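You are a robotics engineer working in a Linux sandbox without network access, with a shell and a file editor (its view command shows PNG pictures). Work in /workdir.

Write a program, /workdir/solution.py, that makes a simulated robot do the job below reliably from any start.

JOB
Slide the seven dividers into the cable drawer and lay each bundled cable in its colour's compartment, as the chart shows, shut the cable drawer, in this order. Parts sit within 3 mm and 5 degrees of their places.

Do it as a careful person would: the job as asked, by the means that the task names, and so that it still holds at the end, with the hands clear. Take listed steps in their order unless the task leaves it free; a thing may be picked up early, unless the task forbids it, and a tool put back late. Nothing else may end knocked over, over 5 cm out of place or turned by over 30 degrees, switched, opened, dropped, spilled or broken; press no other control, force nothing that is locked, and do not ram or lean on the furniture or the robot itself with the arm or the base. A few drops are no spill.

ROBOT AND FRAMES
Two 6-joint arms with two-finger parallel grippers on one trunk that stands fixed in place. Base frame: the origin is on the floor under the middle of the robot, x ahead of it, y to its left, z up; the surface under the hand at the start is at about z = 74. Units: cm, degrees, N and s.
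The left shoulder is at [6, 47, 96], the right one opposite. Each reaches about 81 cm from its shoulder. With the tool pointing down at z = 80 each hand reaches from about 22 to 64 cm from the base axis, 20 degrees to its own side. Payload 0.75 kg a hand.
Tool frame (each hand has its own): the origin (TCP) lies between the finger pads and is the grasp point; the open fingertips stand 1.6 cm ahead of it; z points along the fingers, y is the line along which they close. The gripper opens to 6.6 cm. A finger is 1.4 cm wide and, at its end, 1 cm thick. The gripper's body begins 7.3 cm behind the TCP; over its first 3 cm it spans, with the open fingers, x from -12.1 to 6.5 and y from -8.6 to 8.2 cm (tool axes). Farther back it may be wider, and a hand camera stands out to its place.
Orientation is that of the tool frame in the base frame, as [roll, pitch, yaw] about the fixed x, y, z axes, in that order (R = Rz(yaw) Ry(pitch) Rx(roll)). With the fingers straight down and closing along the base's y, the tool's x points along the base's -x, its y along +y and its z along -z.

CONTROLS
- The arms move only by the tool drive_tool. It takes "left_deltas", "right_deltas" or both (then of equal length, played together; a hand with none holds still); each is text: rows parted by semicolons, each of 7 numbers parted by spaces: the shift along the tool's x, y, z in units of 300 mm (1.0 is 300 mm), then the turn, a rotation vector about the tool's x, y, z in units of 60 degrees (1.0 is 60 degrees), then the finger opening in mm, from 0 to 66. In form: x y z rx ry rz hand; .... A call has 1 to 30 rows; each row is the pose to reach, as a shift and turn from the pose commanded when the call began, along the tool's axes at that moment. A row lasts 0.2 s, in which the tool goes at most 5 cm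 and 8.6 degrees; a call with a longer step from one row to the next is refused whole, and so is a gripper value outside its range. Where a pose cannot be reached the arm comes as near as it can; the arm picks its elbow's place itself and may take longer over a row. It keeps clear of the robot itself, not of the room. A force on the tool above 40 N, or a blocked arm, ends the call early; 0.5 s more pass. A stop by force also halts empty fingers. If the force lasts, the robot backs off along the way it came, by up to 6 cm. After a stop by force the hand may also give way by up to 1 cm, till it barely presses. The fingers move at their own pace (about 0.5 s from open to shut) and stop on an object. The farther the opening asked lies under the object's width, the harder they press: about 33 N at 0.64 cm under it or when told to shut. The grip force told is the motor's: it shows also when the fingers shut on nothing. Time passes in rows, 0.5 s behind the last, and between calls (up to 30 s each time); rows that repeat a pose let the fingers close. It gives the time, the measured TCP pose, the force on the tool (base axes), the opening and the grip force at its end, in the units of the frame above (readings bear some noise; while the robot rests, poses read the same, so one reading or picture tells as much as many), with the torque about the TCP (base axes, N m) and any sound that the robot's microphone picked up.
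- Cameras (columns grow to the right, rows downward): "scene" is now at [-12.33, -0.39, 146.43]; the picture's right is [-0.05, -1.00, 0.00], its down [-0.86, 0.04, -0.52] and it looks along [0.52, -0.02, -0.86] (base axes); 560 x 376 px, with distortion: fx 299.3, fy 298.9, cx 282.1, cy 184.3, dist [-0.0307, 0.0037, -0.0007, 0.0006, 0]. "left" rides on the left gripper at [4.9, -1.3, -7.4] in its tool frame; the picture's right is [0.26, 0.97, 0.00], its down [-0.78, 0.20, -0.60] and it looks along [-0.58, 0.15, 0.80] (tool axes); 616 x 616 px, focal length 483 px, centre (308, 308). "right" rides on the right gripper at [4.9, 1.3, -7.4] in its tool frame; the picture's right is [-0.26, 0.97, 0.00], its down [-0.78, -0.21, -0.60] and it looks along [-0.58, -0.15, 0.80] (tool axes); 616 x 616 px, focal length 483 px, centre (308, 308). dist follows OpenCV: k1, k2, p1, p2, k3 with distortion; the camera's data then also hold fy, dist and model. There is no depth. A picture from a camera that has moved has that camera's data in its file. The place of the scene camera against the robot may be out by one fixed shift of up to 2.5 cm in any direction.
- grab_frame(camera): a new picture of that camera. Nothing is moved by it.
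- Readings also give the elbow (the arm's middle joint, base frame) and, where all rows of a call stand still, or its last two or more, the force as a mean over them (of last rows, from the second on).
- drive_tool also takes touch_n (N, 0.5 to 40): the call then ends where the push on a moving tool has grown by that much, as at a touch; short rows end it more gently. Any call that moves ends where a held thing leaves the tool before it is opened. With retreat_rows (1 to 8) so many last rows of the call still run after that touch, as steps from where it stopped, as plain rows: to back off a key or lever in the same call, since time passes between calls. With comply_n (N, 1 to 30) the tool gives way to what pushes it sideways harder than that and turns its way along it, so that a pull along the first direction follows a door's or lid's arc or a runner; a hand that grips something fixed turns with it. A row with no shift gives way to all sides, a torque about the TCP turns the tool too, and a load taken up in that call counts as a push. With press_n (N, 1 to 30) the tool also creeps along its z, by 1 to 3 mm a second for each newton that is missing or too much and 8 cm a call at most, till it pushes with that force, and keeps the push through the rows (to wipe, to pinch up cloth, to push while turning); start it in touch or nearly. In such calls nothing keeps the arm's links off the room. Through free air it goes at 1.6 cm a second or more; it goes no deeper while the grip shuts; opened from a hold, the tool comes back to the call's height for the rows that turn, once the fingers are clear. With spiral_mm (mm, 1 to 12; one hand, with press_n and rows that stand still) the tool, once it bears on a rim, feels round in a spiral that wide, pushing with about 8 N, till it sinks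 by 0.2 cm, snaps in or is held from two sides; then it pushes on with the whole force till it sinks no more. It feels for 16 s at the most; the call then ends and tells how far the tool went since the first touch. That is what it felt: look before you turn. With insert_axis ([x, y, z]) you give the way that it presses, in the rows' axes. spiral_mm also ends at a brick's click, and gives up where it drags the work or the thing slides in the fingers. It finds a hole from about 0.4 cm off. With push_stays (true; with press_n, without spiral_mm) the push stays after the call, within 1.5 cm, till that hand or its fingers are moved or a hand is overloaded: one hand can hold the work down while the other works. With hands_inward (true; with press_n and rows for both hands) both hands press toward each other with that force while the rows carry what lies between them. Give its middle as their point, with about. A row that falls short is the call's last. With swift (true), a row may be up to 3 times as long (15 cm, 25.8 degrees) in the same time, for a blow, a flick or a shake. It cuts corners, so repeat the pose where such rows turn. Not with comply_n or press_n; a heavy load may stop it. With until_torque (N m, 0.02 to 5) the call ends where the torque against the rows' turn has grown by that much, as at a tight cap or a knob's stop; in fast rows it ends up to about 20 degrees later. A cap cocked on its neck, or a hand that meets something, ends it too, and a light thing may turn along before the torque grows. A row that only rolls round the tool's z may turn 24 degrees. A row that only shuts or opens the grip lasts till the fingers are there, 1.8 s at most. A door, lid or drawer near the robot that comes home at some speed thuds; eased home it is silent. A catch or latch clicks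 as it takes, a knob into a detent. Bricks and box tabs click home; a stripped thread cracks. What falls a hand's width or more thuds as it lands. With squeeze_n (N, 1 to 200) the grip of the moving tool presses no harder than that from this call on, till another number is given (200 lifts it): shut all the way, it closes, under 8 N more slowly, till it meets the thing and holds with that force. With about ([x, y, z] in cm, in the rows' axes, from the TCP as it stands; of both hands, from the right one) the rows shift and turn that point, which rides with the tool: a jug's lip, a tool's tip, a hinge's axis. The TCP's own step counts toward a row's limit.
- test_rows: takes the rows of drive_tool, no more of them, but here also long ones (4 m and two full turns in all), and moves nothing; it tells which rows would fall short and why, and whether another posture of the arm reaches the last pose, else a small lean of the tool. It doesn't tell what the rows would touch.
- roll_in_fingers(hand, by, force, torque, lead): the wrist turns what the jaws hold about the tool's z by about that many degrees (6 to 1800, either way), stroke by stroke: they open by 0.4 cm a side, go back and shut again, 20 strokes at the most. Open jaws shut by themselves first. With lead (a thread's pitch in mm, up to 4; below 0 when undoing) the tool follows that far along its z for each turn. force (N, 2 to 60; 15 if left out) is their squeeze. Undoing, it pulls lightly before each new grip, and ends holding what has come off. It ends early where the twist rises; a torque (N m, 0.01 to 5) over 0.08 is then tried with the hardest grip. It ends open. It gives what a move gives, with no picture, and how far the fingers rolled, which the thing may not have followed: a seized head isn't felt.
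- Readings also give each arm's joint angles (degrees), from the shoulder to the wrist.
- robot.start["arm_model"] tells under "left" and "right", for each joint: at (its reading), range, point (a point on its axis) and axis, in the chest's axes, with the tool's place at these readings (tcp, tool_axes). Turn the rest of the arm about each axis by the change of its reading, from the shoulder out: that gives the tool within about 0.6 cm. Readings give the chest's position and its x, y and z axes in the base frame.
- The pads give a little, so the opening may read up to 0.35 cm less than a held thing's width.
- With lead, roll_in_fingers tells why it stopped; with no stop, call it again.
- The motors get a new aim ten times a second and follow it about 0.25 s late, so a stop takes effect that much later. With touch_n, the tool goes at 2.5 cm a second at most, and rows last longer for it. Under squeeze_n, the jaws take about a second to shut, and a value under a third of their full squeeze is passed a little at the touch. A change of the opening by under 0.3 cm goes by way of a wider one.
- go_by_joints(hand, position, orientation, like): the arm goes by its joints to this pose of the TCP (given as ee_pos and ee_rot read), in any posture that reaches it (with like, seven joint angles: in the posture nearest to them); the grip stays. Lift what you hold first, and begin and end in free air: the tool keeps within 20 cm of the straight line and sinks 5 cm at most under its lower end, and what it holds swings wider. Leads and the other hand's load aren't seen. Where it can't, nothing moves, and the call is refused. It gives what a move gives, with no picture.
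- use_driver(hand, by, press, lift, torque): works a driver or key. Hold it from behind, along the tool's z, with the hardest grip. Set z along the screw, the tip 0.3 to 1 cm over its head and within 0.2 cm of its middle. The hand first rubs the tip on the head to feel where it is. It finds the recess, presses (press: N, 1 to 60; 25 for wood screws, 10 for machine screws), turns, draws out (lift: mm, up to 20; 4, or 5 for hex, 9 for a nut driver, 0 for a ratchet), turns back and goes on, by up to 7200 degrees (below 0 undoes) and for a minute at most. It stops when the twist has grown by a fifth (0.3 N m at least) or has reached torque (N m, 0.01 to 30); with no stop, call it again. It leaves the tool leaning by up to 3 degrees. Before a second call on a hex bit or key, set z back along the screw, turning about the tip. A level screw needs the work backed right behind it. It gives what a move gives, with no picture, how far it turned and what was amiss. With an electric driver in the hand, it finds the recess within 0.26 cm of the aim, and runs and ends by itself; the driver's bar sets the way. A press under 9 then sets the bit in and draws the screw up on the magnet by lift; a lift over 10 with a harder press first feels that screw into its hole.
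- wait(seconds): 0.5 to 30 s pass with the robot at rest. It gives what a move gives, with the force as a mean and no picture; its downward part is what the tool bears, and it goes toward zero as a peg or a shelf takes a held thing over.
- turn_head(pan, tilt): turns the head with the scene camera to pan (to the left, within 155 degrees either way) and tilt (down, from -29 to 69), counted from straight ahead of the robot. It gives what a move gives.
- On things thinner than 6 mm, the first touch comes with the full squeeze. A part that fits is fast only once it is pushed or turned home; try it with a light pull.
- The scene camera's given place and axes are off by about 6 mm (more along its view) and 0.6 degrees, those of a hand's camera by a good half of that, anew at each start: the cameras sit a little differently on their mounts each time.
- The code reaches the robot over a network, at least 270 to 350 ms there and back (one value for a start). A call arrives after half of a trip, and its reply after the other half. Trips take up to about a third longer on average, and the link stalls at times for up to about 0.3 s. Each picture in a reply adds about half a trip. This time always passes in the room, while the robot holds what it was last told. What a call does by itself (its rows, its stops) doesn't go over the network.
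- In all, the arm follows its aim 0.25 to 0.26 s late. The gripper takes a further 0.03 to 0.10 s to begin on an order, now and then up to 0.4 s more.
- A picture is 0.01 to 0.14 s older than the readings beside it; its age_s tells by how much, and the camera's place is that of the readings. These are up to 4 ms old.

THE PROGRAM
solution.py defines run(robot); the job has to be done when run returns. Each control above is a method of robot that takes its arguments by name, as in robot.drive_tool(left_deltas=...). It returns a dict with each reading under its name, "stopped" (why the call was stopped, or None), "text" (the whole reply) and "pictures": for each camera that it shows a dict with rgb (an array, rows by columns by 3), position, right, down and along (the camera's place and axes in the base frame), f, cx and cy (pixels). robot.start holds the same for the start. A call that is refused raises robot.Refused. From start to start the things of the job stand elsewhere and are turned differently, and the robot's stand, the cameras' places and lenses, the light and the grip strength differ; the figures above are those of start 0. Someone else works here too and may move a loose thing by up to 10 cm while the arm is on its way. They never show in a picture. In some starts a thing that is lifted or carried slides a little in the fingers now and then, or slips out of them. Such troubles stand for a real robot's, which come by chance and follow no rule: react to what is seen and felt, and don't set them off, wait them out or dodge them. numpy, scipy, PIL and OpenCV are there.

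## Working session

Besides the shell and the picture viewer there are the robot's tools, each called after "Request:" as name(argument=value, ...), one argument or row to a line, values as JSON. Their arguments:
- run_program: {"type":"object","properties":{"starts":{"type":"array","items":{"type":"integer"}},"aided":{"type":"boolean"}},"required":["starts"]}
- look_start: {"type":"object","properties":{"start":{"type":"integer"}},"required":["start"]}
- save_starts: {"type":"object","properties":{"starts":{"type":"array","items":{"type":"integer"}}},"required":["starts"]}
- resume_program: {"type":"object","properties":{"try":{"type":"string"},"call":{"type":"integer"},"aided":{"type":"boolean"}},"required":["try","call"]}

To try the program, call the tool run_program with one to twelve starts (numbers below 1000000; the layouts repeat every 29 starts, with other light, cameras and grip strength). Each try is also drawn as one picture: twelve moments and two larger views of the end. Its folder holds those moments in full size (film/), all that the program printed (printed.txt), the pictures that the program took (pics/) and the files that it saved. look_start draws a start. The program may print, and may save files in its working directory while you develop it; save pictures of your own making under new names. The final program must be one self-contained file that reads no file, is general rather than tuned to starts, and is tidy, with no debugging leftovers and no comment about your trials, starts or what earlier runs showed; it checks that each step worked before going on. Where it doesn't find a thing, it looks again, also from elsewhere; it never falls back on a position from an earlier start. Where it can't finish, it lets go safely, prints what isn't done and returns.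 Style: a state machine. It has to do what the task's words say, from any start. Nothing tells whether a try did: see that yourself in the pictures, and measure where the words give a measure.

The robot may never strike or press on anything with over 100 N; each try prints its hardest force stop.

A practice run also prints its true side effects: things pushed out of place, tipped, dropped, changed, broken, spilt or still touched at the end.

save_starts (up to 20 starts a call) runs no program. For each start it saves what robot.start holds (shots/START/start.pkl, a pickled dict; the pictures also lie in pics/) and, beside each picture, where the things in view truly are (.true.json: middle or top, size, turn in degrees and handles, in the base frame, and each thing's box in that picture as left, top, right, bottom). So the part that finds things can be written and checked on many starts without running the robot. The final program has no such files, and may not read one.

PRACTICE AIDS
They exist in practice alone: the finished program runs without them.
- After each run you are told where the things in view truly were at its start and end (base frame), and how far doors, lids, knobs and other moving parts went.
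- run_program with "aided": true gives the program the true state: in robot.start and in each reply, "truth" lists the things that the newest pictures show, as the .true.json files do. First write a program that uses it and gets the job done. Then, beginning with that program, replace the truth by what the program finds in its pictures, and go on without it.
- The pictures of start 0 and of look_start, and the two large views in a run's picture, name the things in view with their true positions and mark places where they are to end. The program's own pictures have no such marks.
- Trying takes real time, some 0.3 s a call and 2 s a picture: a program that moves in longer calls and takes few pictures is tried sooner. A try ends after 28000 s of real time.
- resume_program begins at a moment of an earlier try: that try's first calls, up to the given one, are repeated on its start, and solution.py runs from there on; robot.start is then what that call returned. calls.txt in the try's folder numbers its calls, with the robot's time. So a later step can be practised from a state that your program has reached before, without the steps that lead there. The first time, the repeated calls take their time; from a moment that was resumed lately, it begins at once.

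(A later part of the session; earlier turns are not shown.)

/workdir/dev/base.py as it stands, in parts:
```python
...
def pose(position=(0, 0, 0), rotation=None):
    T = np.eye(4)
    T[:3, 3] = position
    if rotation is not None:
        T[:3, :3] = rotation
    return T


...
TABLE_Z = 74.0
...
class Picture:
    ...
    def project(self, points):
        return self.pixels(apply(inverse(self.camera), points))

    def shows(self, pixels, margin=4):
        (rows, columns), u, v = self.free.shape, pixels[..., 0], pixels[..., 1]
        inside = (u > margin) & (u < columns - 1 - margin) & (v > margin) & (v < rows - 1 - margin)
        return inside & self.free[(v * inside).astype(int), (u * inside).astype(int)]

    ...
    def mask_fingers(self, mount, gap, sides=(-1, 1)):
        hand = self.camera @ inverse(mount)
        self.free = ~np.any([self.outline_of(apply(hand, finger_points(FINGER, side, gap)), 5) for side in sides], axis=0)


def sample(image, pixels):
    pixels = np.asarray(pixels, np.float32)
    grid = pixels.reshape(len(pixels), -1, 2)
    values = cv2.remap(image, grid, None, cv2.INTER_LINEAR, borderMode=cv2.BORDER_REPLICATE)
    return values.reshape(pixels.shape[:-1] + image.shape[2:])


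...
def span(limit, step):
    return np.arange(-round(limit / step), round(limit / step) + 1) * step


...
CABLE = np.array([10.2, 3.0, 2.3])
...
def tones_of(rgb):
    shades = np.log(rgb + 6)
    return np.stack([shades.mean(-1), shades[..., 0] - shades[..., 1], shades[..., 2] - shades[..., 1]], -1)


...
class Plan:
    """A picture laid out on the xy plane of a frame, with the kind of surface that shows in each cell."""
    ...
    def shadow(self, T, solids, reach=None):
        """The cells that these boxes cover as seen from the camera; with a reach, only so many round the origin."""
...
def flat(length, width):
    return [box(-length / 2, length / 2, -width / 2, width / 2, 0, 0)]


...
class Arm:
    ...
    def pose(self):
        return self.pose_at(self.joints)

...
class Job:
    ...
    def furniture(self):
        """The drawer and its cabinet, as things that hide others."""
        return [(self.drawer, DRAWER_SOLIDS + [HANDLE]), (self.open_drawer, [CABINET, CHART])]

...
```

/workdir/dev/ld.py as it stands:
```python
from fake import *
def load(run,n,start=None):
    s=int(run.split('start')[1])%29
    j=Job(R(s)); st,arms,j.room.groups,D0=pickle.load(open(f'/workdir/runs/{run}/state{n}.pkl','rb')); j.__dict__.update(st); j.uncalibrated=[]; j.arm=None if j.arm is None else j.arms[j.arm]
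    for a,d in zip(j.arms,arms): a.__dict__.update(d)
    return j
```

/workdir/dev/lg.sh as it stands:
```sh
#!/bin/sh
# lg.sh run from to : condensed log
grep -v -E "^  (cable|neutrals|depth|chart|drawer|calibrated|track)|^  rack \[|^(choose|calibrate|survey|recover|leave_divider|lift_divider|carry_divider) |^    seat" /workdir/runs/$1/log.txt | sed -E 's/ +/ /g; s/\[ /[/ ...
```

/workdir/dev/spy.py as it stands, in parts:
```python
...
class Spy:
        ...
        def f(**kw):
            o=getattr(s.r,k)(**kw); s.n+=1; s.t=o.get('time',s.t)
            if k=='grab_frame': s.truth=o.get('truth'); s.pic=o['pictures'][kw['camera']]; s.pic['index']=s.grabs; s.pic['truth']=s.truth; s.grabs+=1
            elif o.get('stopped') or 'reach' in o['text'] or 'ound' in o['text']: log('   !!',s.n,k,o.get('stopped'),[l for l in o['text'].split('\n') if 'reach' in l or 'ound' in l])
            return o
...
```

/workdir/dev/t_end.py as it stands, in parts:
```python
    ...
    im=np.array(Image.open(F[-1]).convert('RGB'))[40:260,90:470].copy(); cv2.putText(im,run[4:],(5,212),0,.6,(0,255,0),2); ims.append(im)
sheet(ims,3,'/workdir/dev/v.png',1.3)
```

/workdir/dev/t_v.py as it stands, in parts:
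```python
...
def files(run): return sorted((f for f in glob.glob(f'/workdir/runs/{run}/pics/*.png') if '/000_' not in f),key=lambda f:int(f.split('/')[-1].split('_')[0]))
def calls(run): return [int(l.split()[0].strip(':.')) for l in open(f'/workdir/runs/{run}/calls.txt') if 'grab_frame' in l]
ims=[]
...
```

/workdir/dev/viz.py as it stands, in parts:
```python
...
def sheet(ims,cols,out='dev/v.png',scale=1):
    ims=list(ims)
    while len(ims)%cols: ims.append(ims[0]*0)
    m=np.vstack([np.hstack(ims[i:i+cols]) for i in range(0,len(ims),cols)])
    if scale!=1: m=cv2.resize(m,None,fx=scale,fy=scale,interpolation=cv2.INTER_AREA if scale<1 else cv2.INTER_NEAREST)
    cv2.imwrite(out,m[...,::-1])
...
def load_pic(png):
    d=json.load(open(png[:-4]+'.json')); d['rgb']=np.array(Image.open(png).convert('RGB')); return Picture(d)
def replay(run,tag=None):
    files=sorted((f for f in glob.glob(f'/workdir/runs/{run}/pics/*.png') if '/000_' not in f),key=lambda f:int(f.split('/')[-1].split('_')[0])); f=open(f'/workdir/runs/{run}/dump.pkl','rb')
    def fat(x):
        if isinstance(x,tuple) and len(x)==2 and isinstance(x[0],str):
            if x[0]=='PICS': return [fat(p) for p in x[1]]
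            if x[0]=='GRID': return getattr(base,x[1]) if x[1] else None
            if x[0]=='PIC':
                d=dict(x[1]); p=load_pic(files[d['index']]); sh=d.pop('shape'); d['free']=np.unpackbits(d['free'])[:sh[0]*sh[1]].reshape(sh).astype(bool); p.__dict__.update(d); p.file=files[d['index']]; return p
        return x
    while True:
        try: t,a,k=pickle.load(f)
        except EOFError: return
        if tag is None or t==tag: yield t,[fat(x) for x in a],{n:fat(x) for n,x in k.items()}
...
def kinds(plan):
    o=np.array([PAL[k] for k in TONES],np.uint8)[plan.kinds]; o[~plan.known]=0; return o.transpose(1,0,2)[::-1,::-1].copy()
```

Request:
run_program(
  starts=[2036,2059,2060,2062,2063,2064,2066,2068,2073,2075,2082,2083],
)

```text
start 2036: the program ran to its end; ended at 1212 s after 544 calls; force stops 0; side effects: none; picture: runs/045_start2036/film.png
truly, at the start (base frame, cm): divider middle [38.3, -15.4, 76.6], turned -82.0 degrees; divider middle [38.7, -18.5, 76.6], turned -82.0 degrees; divider middle [39.1, -21.6, 76.6], turned -82.0 degrees; divider middle [39.5, -24.6, 76.6], turned -82.0 degrees; divider middle [39.9, -27.7, 76.6], turned -82.0 degrees; divider middle [40.4, -30.8, 76.6], turned -82.0 degrees; divider middle [40.8, -33.9, 76.6], turned -82.0 degrees; bundled cable middle [34.0, 19.4, 75.1], turned -154.0 degrees; bundled cable middle [38.8, -7.5, 75.1], turned 24.0 degrees; bundled cable middle [46.4, 42.0, 75.1], turned 85.0 degrees; bundled cable middle [46.3, 7.9, 75.1], turned 163.0 degrees; bundled cable middle [33.4, 51.0, 75.1], turned 111.0 degrees; bundled cable middle [35.4, 36.7, 75.1], turned 149.0 degrees; bundled cable middle [43.5, 18.7, 75.1], turned -97.0 degrees; bundled cable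 middle [49.4, 28.2, 75.1], turned -88.0 degrees; cable drawer middle [58.4, 8.5, 77.1], slid to 17.0 (shut 0.0, open 17.0)
truly, at the end (base frame, cm): 
truly, parts that move: cable drawer slides from 0 (shut) to 170 (open) mm: 170 at the start, 133.3 to 170 on the way, 133.3 at the end
Done.

start 2059: the program ran to its end; ended at 1018 s after 470 calls; force stops 0; side effects: none; picture: runs/045_start2059/film.png
truly, at the start (base frame, cm): divider middle [35.3, -31.3, 76.6], turned -68.0 degrees; divider middle [36.5, -34.1, 76.6], turned -68.0 degrees; divider middle [37.7, -37.0, 76.6], turned -68.0 degrees; divider middle [38.9, -39.9, 76.6], turned -68.0 degrees; divider middle [40.0, -42.7, 76.6], turned -68.0 degrees; divider middle [41.2, -45.6, 76.6], turned -68.0 degrees; divider middle [42.4, -48.5, 76.6], turned -68.0 degrees; bundled cable middle [43.8, -2.3, 75.1], turned 103.0 degrees; bundled cable middle [37.0, -24.3, 75.1], turned 7.0 degrees; bundled cable middle [33.8, 38.1, 75.1], turned -102.0 degrees; bundled cable middle [36.1, -15.2, 75.1], turned 168.0 degrees; bundled cable middle [36.0, 8.8, 75.1], turned -168.0 degrees; bundled cable middle [42.5, 22.6, 75.1], turned -152.0 degrees; bundled cable middle [29.9, -2.6, 75.1], turned -70.0 degrees; bundled cable middle [45.7, 41.1, 75.1], turned 167.0 degrees; cable drawer middle [53.4, -6.5, 77.1], slid to 17.0 (shut 0.0, open 17.0)
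truly, at the end (base frame, cm): 
truly, parts that move: cable drawer slides from 0 (shut) to 170 (open) mm: 170 at the start, 24 to 170 on the way, 24 at the end
Done.

start 2060: the program ran to its end; ended at 1073 s after 471 calls; force stops 0; side effects: none; picture: runs/045_start2060/film.png
truly, at the start (base frame, cm): divider middle [40.6, -40.8, 76.6], turned -114.0 degrees; divider middle [39.4, -43.6, 76.6], turned -114.0 degrees; divider middle [38.1, -46.4, 76.6], turned -114.0 degrees; divider middle [36.9, -49.3, 76.6], turned -114.0 degrees; divider middle [35.6, -52.1, 76.6], turned -114.0 degrees; divider middle [34.4, -54.9, 76.6], turned -114.0 degrees; divider middle [33.1, -57.8, 76.6], turned -114.0 degrees; bundled cable middle [31.6, -6.9, 75.1], turned -160.0 degrees; bundled cable middle [34.1, -33.4, 75.1], turned 179.0 degrees; bundled cable middle [39.0, 34.7, 75.1], turned -146.0 degrees; bundled cable middle [28.8, -16.8, 75.1], turned -90.0 degrees; bundled cable middle [43.7, -5.5, 75.1], turned -101.0 degrees; bundled cable middle [34.8, 21.2, 75.1], turned -93.0 degrees; bundled cable middle [37.7, -15.0, 75.1], turned -173.0 degrees; bundled cable middle [27.4, 7.4, 75.1], turned 71.0 degrees; cable drawer middle [53.4, -16.5, 77.1], slid to 17.0 (shut 0.0, open 17.0)
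truly, at the end (base frame, cm): bundled cable middle [71.8, -37.4, 76.9], turned 177.0 degrees; cable drawer middle [70.4, -16.5, 77.1], slid to -0.0 (shut 0.0, open 17.0); slotted block middle [37.1, -49.0, 74.9], turned -115.0 degrees; gadget plug middle [44.5, 54.7, 74.4], turned -90.0 degrees; e-reader middle [59.0, 57.3, 81.3], turned -90.0 degrees
truly, parts that move: cable drawer slides from 0 (shut) to 170 (open) mm: 170 at the start, -0 to 170 on the way, -0 at the end
Done.

start 2062: the program ran to its end; ended at 1376 s after 662 calls; force stops 0; side effects: none; picture: runs/045_start2062/film.png
truly, at the start (base frame, cm): divider middle [38.1, -16.9, 76.6], turned -81.0 degrees; divider middle [38.6, -20.0, 76.6], turned -81.0 degrees; divider middle [39.1, -23.0, 76.6], turned -81.0 degrees; divider middle [39.6, -26.1, 76.6], turned -81.0 degrees; divider middle [40.0, -29.2, 76.6], turned -81.0 degrees; divider middle [40.5, -32.2, 76.6], turned -81.0 degrees; divider middle [41.0, -35.3, 76.6], turned -81.0 degrees; bundled cable middle [40.1, 3.8, 75.1], turned -91.0 degrees; bundled cable middle [43.0, -10.2, 75.1], turned -2.0 degrees; bundled cable middle [40.2, 54.4, 75.1], turned -166.0 degrees; bundled cable middle [30.7, -5.8, 75.1], turned -84.0 degrees; bundled cable middle [46.2, 17.7, 75.1], turned 0.0 degrees; bundled cable middle [38.9, 40.3, 75.1], turned -14.0 degrees; bundled cable middle [33.8, 16.6, 75.1], turned 176.0 degrees; bundled cable middle [43.3, 30.2, 75.1], turned -36.0 degrees; cable drawer middle [58.4, 8.5, 77.1], slid to 17.0 (shut 0.0, open 17.0)
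truly, at the end (base frame, cm): 
truly, parts that move: cable drawer slides from 0 (shut) to 170 (open) mm: 170 at the start, 169.7 to 170 on the way, 169.7 at the end
take_cable: the white cable is not where it was
take_cable: the pink cable is not where it was
take_cable: the pink cable is not where it was
take_cable: the red cable is not where it was
take_cable: the red cable is not where it was
find_cable: the pink cable is nowhere to be seen
take_cable: the pink cable is not where it was
take_cable: the pink cable is not where it was
take_cable: the red cable is not where it was
find_cable: the pink cable is nowhere to be seen
take_cable: the pink cable is not where it was
take_cable: the pink cable is not where it was
take_cable: the red cable is not where it was
find_cable: the pink cable is nowhere to be seen
take_cable: the pink cable is not where it was
take_cable: the pink cable is not where it was
take_cable: the red cable is not where it was
find_cable: the pink cable is nowhere to be seen
Not done: the pink cable, the red cable, shutting the drawer

start 2063: the program ran to its end; ended at 1141 s after 500 calls; force stops 0; side effects: none; picture: runs/045_start2063/film.png
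truly, at the start (base frame, cm): divider middle [36.8, -29.1, 76.6], turned -83.0 degrees; divider middle [37.2, -32.2, 76.6], turned -83.0 degrees; divider middle [37.6, -35.2, 76.6], turned -83.0 degrees; divider middle [37.9, -38.3, 76.6], turned -83.0 degrees; divider middle [38.3, -41.4, 76.6], turned -83.0 degrees; divider middle [38.7, -44.5, 76.6], turned -83.0 degrees; divider middle [39.0, -47.6, 76.6], turned -83.0 degrees; bundled cable middle [44.4, -12.8, 75.1], turned 176.0 degrees; bundled cable middle [49.3, -25.7, 75.1], turned 94.0 degrees; bundled cable middle [45.3, 37.5, 75.1], turned -130.0 degrees; bundled cable middle [36.5, -21.9, 75.1], turned 172.0 degrees; bundled cable middle [38.4, 12.3, 75.1], turned 44.0 degrees; bundled cable middle [35.3, 24.0, 75.1], turned -1.0 degrees; bundled cable middle [38.8, -4.4, 75.1], turned -163.0 degrees; bundled cable middle [49.5, 7.6, 75.1], turned 91.0 degrees; cable drawer middle [58.4, -11.5, 77.1], slid to 17.0 (shut 0.0, open 17.0)
truly, at the end (base frame, cm): 
truly, parts that move: cable drawer slides from 0 (shut) to 170 (open) mm: 170 at the start, 5.2 to 170 on the way, 5.2 at the end
Done.

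start 2064: the program ran to its end; ended at 1078 s after 502 calls; force stops 0; side effects: none; picture: runs/045_start2064/film.png
truly, at the start (base frame, cm): divider middle [41.2, -15.8, 76.6], turned -103.0 degrees; divider middle [40.5, -18.9, 76.6], turned -103.0 degrees; divider middle [39.8, -21.9, 76.6], turned -103.0 degrees; divider middle [39.1, -24.9, 76.6], turned -103.0 degrees; divider middle [38.5, -27.9, 76.6], turned -103.0 degrees; divider middle [37.8, -31.0, 76.6], turned -103.0 degrees; divider middle [37.1, -34.0, 76.6], turned -103.0 degrees; bundled cable middle [46.1, 7.8, 75.1], turned 8.0 degrees; bundled cable middle [36.7, -6.5, 75.1], turned -162.0 degrees; bundled cable middle [34.9, 39.3, 75.1], turned 136.0 degrees; bundled cable middle [34.9, 8.4, 75.1], turned 109.0 degrees; bundled cable middle [41.3, 22.8, 75.1], turned 3.0 degrees; bundled cable middle [49.3, 44.4, 75.1], turned 14.0 degrees; bundled cable middle [45.6, 15.4, 75.1], turned -169.0 degrees; bundled cable middle [43.0, 29.1, 75.1], turned -15.0 degrees; cable drawer middle [58.4, 8.5, 77.1], slid to 17.0 (shut 0.0, open 17.0)
truly, at the end (base frame, cm): 
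truly, parts that move: cable drawer slides from 0 (shut) to 170 (open) mm: 170 at the start, 170 to 170 on the way, 170 at the end
Done.

start 2066: the program ran to its end; ended at 1103 s after 499 calls; force stops 0; side effects: none; picture: runs/045_start2066/film.png
truly, at the start (base frame, cm): divider middle [34.9, -30.5, 76.6], turned -81.0 degrees; divider middle [35.5, -33.6, 76.6], turned -81.0 degrees; divider middle [36.0, -36.6, 76.6], turned -81.0 degrees; divider middle [36.5, -39.7, 76.6], turned -81.0 degrees; divider middle [37.0, -42.7, 76.6], turned -81.0 degrees; divider middle [37.5, -45.8, 76.6], turned -81.0 degrees; divider middle [38.0, -48.9, 76.6], turned -81.0 degrees; bundled cable middle [38.3, -1.2, 75.1], turned 35.0 degrees; bundled cable middle [31.9, -18.6, 75.1], turned -13.0 degrees; bundled cable middle [34.9, 36.0, 75.1], turned 158.0 degrees; bundled cable middle [43.2, -18.8, 75.1], turned -107.0 degrees; bundled cable middle [36.0, 11.8, 75.1], turned 29.0 degrees; bundled cable middle [34.8, 23.1, 75.1], turned 101.0 degrees; bundled cable middle [27.7, -5.4, 75.1], turned -100.0 degrees; bundled cable middle [54.3, 29.8, 75.1], turned 154.0 degrees; cable drawer middle [53.4, -6.5, 77.1], slid to 17.0 (shut 0.0, open 17.0)
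truly, at the end (base frame, cm): bundled cable middle [71.9, -27.6, 76.9], turned -175.0 degrees; cable drawer middle [70.4, -6.5, 77.1], slid to -0.0 (shut 0.0, open 17.0); slotted block middle [36.5, -40.0, 74.9], turned -82.0 degrees; gadget plug middle [44.5, 64.7, 74.4], turned -90.0 degrees
truly, parts that move: cable drawer slides from 0 (shut) to 170 (open) mm: 170 at the start, -0 to 170 on the way, -0 at the end
Done.

start 2068: the program ran to its end; ended at 1081 s after 505 calls; force stops 0; side effects: none; picture: runs/045_start2068/film.png
truly, at the start (base frame, cm): divider middle [38.9, -31.1, 76.6], turned -98.0 degrees; divider middle [38.5, -34.2, 76.6], turned -98.0 degrees; divider middle [38.1, -37.3, 76.6], turned -98.0 degrees; divider middle [37.7, -40.3, 76.6], turned -98.0 degrees; divider middle [37.3, -43.4, 76.6], turned -98.0 degrees; divider middle [36.9, -46.5, 76.6], turned -98.0 degrees; divider middle [36.5, -49.6, 76.6], turned -98.0 degrees; bundled cable middle [30.0, -1.3, 75.1], turned 162.0 degrees; bundled cable middle [33.4, -24.2, 75.1], turned -172.0 degrees; bundled cable middle [52.1, 30.2, 75.1], turned 50.0 degrees; bundled cable middle [35.9, -14.2, 75.1], turned 105.0 degrees; bundled cable middle [28.8, 12.5, 75.1], turned -69.0 degrees; bundled cable middle [40.5, 14.3, 75.1], turned 165.0 degrees; bundled cable middle [39.9, -2.0, 75.1], turned -71.0 degrees; bundled cable middle [31.9, 43.9, 75.1], turned -37.0 degrees; cable drawer middle [53.4, -6.5, 77.1], slid to 17.0 (shut 0.0, open 17.0)
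truly, at the end (base frame, cm): bundled cable middle [71.9, -27.1, 76.9], turned -180.0 degrees; cable drawer middle [70.4, -6.5, 77.1], slid to -0.0 (shut 0.0, open 17.0); slotted block middle [37.6, -40.8, 74.9], turned -98.0 degrees; gadget plug middle [44.5, 64.7, 74.4], turned -90.0 degrees
truly, parts that move: cable drawer slides from 0 (shut) to 170 (open) mm: 170 at the start, -0 to 170 on the way, -0 at the end
Done.

start 2073: the program ran to its end; ended at 960 s after 425 calls; force stops 0; side effects: none; picture: runs/045_start2073/film.png
truly, at the start (base frame, cm): divider middle [36.3, -28.4, 76.6], turned -87.0 degrees; divider middle [36.4, -31.5, 76.6], turned -87.0 degrees; divider middle [36.6, -34.6, 76.6], turned -87.0 degrees; divider middle [36.7, -37.7, 76.6], turned -87.0 degrees; divider middle [36.9, -40.8, 76.6], turned -87.0 degrees; divider middle [37.0, -43.9, 76.6], turned -87.0 degrees; divider middle [37.1, -46.9, 76.6], turned -87.0 degrees; bundled cable middle [39.9, 8.4, 75.1], turned -139.0 degrees; bundled cable middle [29.3, -8.3, 75.1], turned 62.0 degrees; bundled cable middle [31.4, 31.5, 75.1], turned 16.0 degrees; bundled cable middle [35.3, -22.8, 75.1], turned 177.0 degrees; bundled cable middle [40.8, 44.3, 75.1], turned 7.0 degrees; bundled cable middle [32.7, 23.8, 75.1], turned 18.0 degrees; bundled cable middle [34.4, 0.5, 75.1], turned 175.0 degrees; bundled cable middle [51.7, 21.4, 75.1], turned 150.0 degrees; cable drawer middle [53.4, -6.5, 77.1], slid to 17.0 (shut 0.0, open 17.0)
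truly, at the end (base frame, cm): divider middle [72.2, 11.5, 77.8], turned 90.0 degrees; bundled cable middle [72.0, 14.5, 76.9], turned -177.0 degrees; bundled cable middle [71.8, -27.3, 76.9], turned -178.0 degrees; cable drawer middle [70.4, -6.5, 77.1], slid to -0.0 (shut 0.0, open 17.0); slotted block middle [36.8, -38.1, 74.9], turned -88.0 degrees; gadget plug middle [44.5, 64.7, 74.4], turned -90.0 degrees
truly, parts that move: cable drawer slides from 0 (shut) to 170 (open) mm: 170 at the start, -0 to 170 on the way, -0 at the end
Done.

start 2075: the program ran to its end; ended at 1088 s after 485 calls; force stops 0; side effects: none; picture: runs/045_start2075/film.png
truly, at the start (base frame, cm): divider middle [33.5, -21.6, 76.6], turned -75.0 degrees; divider middle [34.4, -24.6, 76.6], turned -75.0 degrees; divider middle [35.2, -27.6, 76.6], turned -75.0 degrees; divider middle [36.0, -30.6, 76.6], turned -75.0 degrees; divider middle [36.8, -33.6, 76.6], turned -75.0 degrees; divider middle [37.6, -36.6, 76.6], turned -75.0 degrees; divider middle [38.4, -39.6, 76.6], turned -75.0 degrees; bundled cable middle [32.8, -6.7, 75.1], turned -168.0 degrees; bundled cable middle [29.5, 4.4, 75.1], turned -58.0 degrees; bundled cable middle [34.1, 30.4, 75.1], turned 147.0 degrees; bundled cable middle [40.2, -14.4, 75.1], turned 174.0 degrees; bundled cable middle [41.2, 13.1, 75.1], turned 48.0 degrees; bundled cable middle [29.7, 16.9, 75.1], turned -100.0 degrees; bundled cable middle [43.6, -4.3, 75.1], turned -105.0 degrees; bundled cable middle [40.8, 43.2, 75.1], turned 122.0 degrees; cable drawer middle [53.4, -6.5, 77.1], slid to 17.0 (shut 0.0, open 17.0)
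truly, at the end (base frame, cm): bundled cable middle [71.6, -27.6, 76.9], turned 2.0 degrees; cable drawer middle [70.4, -6.5, 77.1], slid to -0.0 (shut 0.0, open 17.0); slotted block middle [36.0, -30.4, 74.9], turned -76.0 degrees; gadget plug middle [44.5, 64.7, 74.4], turned -90.0 degrees
truly, parts that move: cable drawer slides from 0 (shut) to 170 (open) mm: 170 at the start, -0 to 170 on the way, -0 at the end
hand_over: the left arm cannot get there
Done.

start 2082: the program ran to its end; ended at 1205 s after 520 calls; force stops 0; side effects: none; picture: runs/045_start2082/film.png
truly, at the start (base frame, cm): divider middle [37.7, -18.7, 76.6], turned -74.0 degrees; divider middle [38.5, -21.7, 76.6], turned -74.0 degrees; divider middle [39.4, -24.7, 76.6], turned -74.0 degrees; divider middle [40.2, -27.6, 76.6], turned -74.0 degrees; divider middle [41.1, -30.6, 76.6], turned -74.0 degrees; divider middle [41.9, -33.6, 76.6], turned -74.0 degrees; divider middle [42.8, -36.6, 76.6], turned -74.0 degrees; bundled cable middle [33.1, 7.8, 75.1], turned 177.0 degrees; bundled cable middle [33.9, -9.3, 75.1], turned -4.0 degrees; bundled cable middle [32.8, 42.5, 75.1], turned -162.0 degrees; bundled cable middle [33.5, -1.3, 75.1], turned -173.0 degrees; bundled cable middle [32.2, 16.4, 75.1], turned 152.0 degrees; bundled cable middle [43.2, 52.4, 75.1], turned 171.0 degrees; bundled cable middle [43.3, 10.0, 75.1], turned -71.0 degrees; bundled cable middle [38.3, 30.1, 75.1], turned -167.0 degrees; cable drawer middle [53.4, 3.5, 77.1], slid to 17.0 (shut 0.0, open 17.0)
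truly, at the end (base frame, cm): 
truly, parts that move: cable drawer slides from 0 (shut) to 170 (open) mm: 170 at the start, 169.8 to 170 on the way, 169.8 at the end
take_divider: the right arm was stopped
Done.

start 2083: the program ran to its end; ended at 1314 s after 590 calls; force stops 0; side effects: none; picture: runs/045_start2083/film.png
truly, at the start (base frame, cm): divider middle [40.5, -14.4, 76.6], turned -74.0 degrees; divider middle [41.3, -17.4, 76.6], turned -74.0 degrees; divider middle [42.2, -20.4, 76.6], turned -74.0 degrees; divider middle [43.1, -23.3, 76.6], turned -74.0 degrees; divider middle [44.0, -26.3, 76.6], turned -74.0 degrees; divider middle [44.9, -29.3, 76.6], turned -74.0 degrees; divider middle [45.7, -32.3, 76.6], turned -74.0 degrees; bundled cable middle [39.4, 10.4, 75.1], turned -170.0 degrees; bundled cable middle [38.5, -5.7, 75.1], turned -173.0 degrees; bundled cable middle [43.6, 34.3, 75.1], turned 25.0 degrees; bundled cable middle [39.7, 0.6, 75.1], turned 176.0 degrees; bundled cable middle [37.5, 21.4, 75.1], turned 19.0 degrees; bundled cable middle [55.2, 41.5, 75.1], turned -139.0 degrees; bundled cable middle [49.5, -5.0, 75.1], turned -87.0 degrees; bundled cable middle [47.8, 19.4, 75.1], turned -88.0 degrees; cable drawer middle [58.4, 8.5, 77.1], slid to 17.0 (shut 0.0, open 17.0)
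truly, at the end (base frame, cm): 
truly, parts that move: cable drawer slides from 0 (shut) to 170 (open) mm: 170 at the start, 19.6 to 170 on the way, 19.6 at the end
hand_over: the left arm cannot get there
take_cable: the left hand lost what it held
Done.
```

View /workdir/runs/045_start2064/film.png

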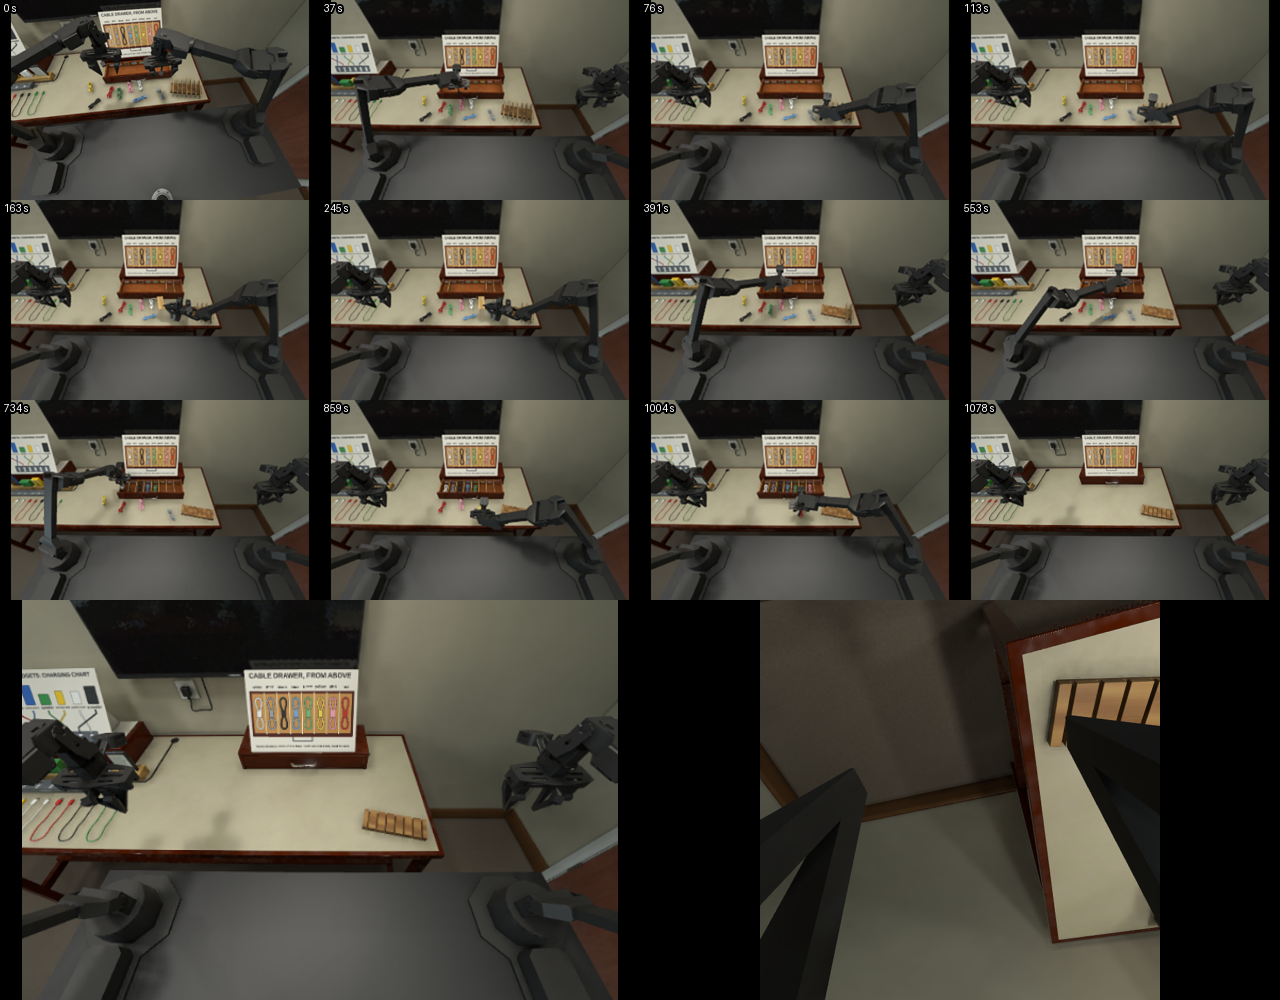

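```bash
cd /workdir && sh dev/lg.sh 045_start2062 1 3000 170 | grep -B3 -A1 SETBACK | head -50; grep -nE "cable (pink|red|white)" runs/045_start2062/log.txt | head -24; tail -22 runs/045_start2064/calls.txt | tr '\n' ';'; ls runs/045_start2064/film
```

```text
take_cable 302 618.8
 plan white left [0. -0.43] [0.34 0. -0.94] 3.7 spot None
 sight white 304 [7.6 0.7 7.] 0.01 true None
SETBACK take_cable the white cable is not where it was 304
 [0.25 0.17 0.18]] [0.95 0.88 0.76]
--
take_cable 437 930.1
 plan pink left [0. -0.45] [0.26 0. -0.97] 4.8 spot [40.93 0.]
 sight pink 440 [6.2 0.3 6.] 0.04 true None
SETBACK take_cable the pink cable is not where it was 440
take_cable 446 953.1
 plan pink left [0. -0.45] [0.26 0. -0.97] 4.8 spot [40.93 0.]
 sight pink 448 [5.9 0.3 6.] 0.03 true None
SETBACK take_cable the pink cable is not where it was 448
take_cable 460 981.3
 plan red left [0. -0.45] [0.26 0. -0.97] 4.8 spot [40.93 0.]
 sight red 462 [0.3 -0.1 -6.] 0.3 true None
SETBACK take_cable the red cable is not where it was 462
take_cable 474 1007.7
 plan red left [0. -0.45] [0.26 0. -0.97] 4.8 spot [40.93 0.]
 sight red 476 [-0.2 0. -1.] 0.3 true None
SETBACK take_cable the red cable is not where it was 476
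find_cable 488 1033.9
--
 CABLE red right [-7.6 -4.5 -22.] -0.01 true None
 CABLE red right [-7.6 -4.5 -22.] -0.01 true None
 CABLE red right [-7.5 4.5 22.] -0.0 true None
SETBACK find_cable the pink cable is nowhere to be seen 500
take_cable 505 1063.8
 plan pink left [0. -0.45] [0.26 0. -0.97] 4.8 spot [40.93 0.]
 sight pink 507 [6.7 0.5 9.] 0.03 true None
SETBACK take_cable the pink cable is not where it was 507
take_cable 513 1082.4
 plan pink left [0. -0.45] [0.26 0. -0.97] 4.8 spot [40.93 0.]
 sight pink 515 [6.2 0.1 2.] 0.05 true None
SETBACK take_cable the pink cable is not where it was 515
take_cable 527 1109.5
 plan red left [0. -0.45] [0.26 0. -0.97] 4.8 spot [40.93 0.]
 sight red 529 [-0.2 -0.1 0.] 0.32 true None
SETBACK take_cable the red cable is not where it was 529
find_cable 541 1136.0
--
 CABLE red right [-7.6 -4.5 -22.] -0.01 true None
 CABLE red right [-7.6 -4.5 -22.] -0.01 true None
 CABLE red right [-7.6 4.5 22.] -0.0 true None
SETBACK find_cable the pink cable is nowhere to be seen 553
take_cable 558 1165.5
 plan pink left [0. -0.45] [0.26 0. -0.97] 4.8 spot [40.93 0.]
 sight pink 560 [7. 0.4 7.] 0.02 true None
SETBACK take_cable the pink cable is not where it was 560
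6:  cable white [44.8 -9.3] 0 0.96
12:  cable pink [35.2 17.4] 0 0.84
13:  cable red [45.4 31.2] 144 0.8
14:  cable white [26.5 54.6] 84 0.0
15:  cable white [26.5 54.6] 84 0.0
327:  cable white [44.8 -9.3] 0 0.95
333:  cable pink [35.2 17.4] 0 0.83
334:  cable red [45.4 31.2] 144 0.79
335:  cable white [26.5 54.9] 84 0.0
336:  cable white [26.5 54.9] 84 0.0
466:  cable pink [35.5 17.4] 0 0.86
467:  cable red [45.4 31.2] 150 0.77
477:  cable pink [26.5 55.2] 84 0.0
478:  cable red [45.4 31.2] 150 0.76
481:  cable pink [26.5 60. ] 84 0.0
484:  cable pink [71.5  6.9] 96 0.0
487:  cable pink [25.9 60.6] 102 0.0
497:  cable pink [26.5 64.2] 84 0.0
498:  cable red [45.7 30.9] 144 0.78
501:  cable pink [28.9 16.8] 24 0.01
504:  cable pink [73.  13.8] 90 0.0
507:  cable pink [72.7 -0.3] 96 0.0
517:  cable pink [71.2  9. ] 90 0.0
518:  cable red [71.2  9. ] 90 0.0
481 1019.7 s drive_tool;482 1021.7 s drive_tool;483 1023.4 s drive_tool;484 1025.4 s drive_tool;485 1027.0 s drive_tool;486 1029.4 s drive_tool;487 1031.5 s drive_tool;488 1031.7 s grab_frame;489 1036.7 s drive_tool;490 1042.4 s drive_tool;491 1044.0 s drive_tool;492 1049.2 s drive_tool;493 1053.1 s drive_tool;494 1056.3 s drive_tool;495 1059.7 s drive_tool;496 1063.5 s drive_tool;497 1065.3 s drive_tool;498 1067.0 s drive_tool;499 1074.3 s drive_tool;500 1076.5 s drive_tool;501 1077.8 s turn_head;502 1078.2 s grab_frame;00_0s.png
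01_37s.png
02_76s.png
03_113s.png
04_163s.png
05_245s.png
06_391s.png
07_553s.png
08_734s.png
09_859s.png
10_1004s.png
11_1078s.png
```

```bash
cd /workdir && cat > dev/t_g.py <<'EOF'
import sys; sys.path.insert(0,'dev')
from ld import *
run='045_start2062'
F=sorted((f for f in glob.glob(f'/workdir/runs/{run}/pics/*.png') if '/000_' not in f),key=lambda f:int(f.split('/')[-1].split('_')[0]))
C=[int(l.split()[0]) for l in open(f'/workdir/runs/{run}/calls.txt') if 'grab_frame' in l]
ims=[];ks=[]
for n,colour in ((304,'white'),(440,'pink'),(462,'red')):
    job=load(run,n); arm=job.arms[0]
    p=load_pic(F[C.index(n)])
    p.camera=arm.pose@arm.mount; p.table=arm.table_tone; p.mask_fingers(arm.mount,arm.gap)
    guess=job.cables[colour]
    plan=Plan(p,guess,CABLE[0]/2+3.5,CABLE[1]/2+5.5,0.1,job.furniture())
    inside=plan.shadow(guess,flat(8,1.2))&plan.known
    print(n,colour,'arm table',arm.table_tone,'plan table',plan.table.reshape(-1,3).mean(0),'cable tones',np.percentile(plan.tones[inside],[25,50,75],axis=0).T, 'rgb',np.median(plan.rgb[inside],axis=0),'table rgb',np.median(plan.rgb[plan.known&~inside],axis=0))
    ims.append(np.array(Image.open(F[C.index(n)]).convert('RGB'))); ks.append(cv2.resize(kinds(plan),(616,616),interpolation=0))
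sheet(ims+ks,3,'dev/v.png',0.6)
EOF
python3 dev/t_g.py
```

```text
304 white arm table [ 5.21 -0.03  0.01] plan table [ 4.96 -0.02 -0.04] cable tones [[-0.41 -0.18 -0.04]
 [-0.03 -0.02 -0.  ]
 [ 0.02  0.04  0.05]] rgb [110.67 114.64 114.16] table rgb [139.06 137.21 120.82]
440 pink arm table [ 5.21 -0.03  0.01] plan table [ 5.21 -0.03  0.01] cable tones [[-1.16 -0.76 -0.5 ]
 [ 0.43  0.47  0.52]
 [ 0.1   0.11  0.13]] rgb [105.58  64.37  73.8 ] table rgb [126.31 116.95  99.51]
462 red arm table [ 5.21 -0.03  0.01] plan table [ 5.21 -0.03  0.01] cable tones [[-1.56 -1.27 -0.93]
 [ 0.99  1.13  1.25]
 [-0.16 -0.11 -0.07]] rgb [106.07  31.32  28.51] table rgb [116.43 100.94  85.07]
```

View /workdir/dev/v.png

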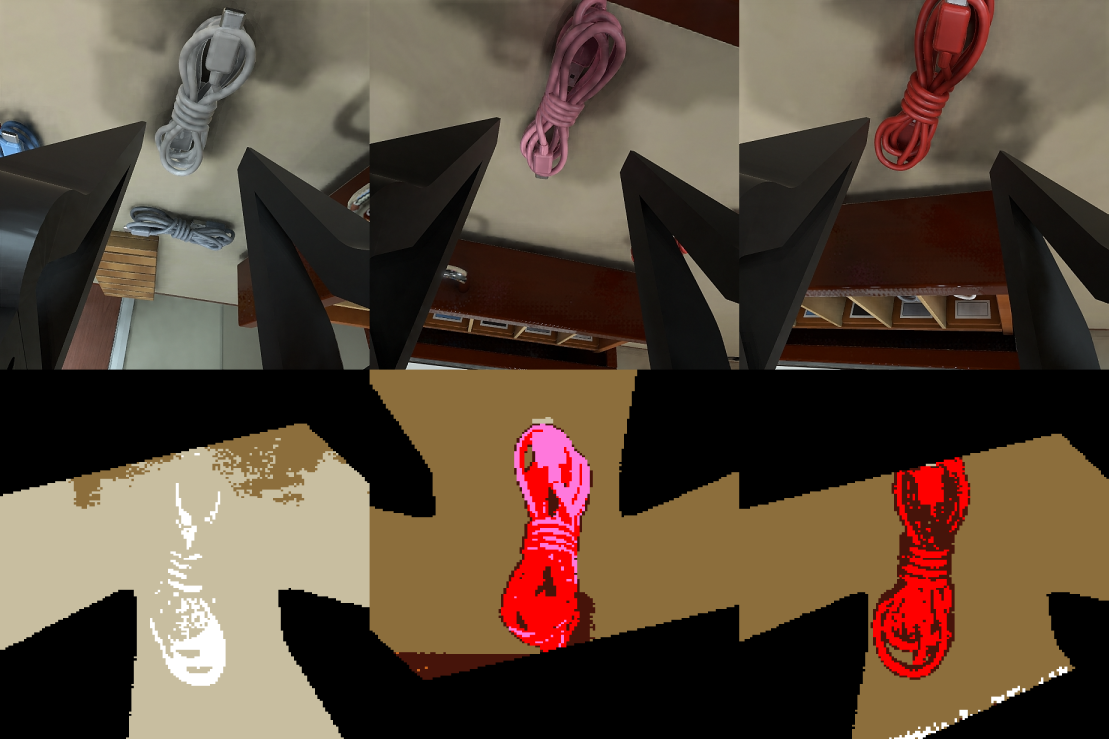

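```bash
cd /workdir && cat > dev/t_g.py <<'EOF'
import sys; sys.path.insert(0,'dev')
from ld import *
cells = np.stack(np.meshgrid(35 + span(7, 0.5), span(45, 0.5), [TABLE_Z]), -1).reshape(-1, 3)
for t,a,_ in replay('045_start2062','calibrate'):
    side,mount,gap,drawer,*pics=a
    ims=[]
    for p in pics:
        p.mask_fingers(mount,gap); uv=p.project(cells); ok=p.shows(uv); T=tones_of(sample(p.rgb,uv))[ok]
        print(side,ok.sum(),np.median(T,axis=0) if ok.any() else None)
        o=p.rgb.astype(np.uint8).copy()
        for u,v in uv[ok][::3].round().astype(int): o[v,u]=(0,255,0)
        ims.append(o)
    if side=='left': sheet(ims,3,'dev/v.png',0.55)
EOF
python3 dev/t_g.py
```

```text
left 133 [ 5.03 -0.01 -0.05]
left 0 None
left 0 None
left 0 None
left 0 None
left 0 None
right 130 [ 5.18  0.03 -0.13]
right 0 None
right 0 None
right 0 None
right 0 None
right 0 None
```

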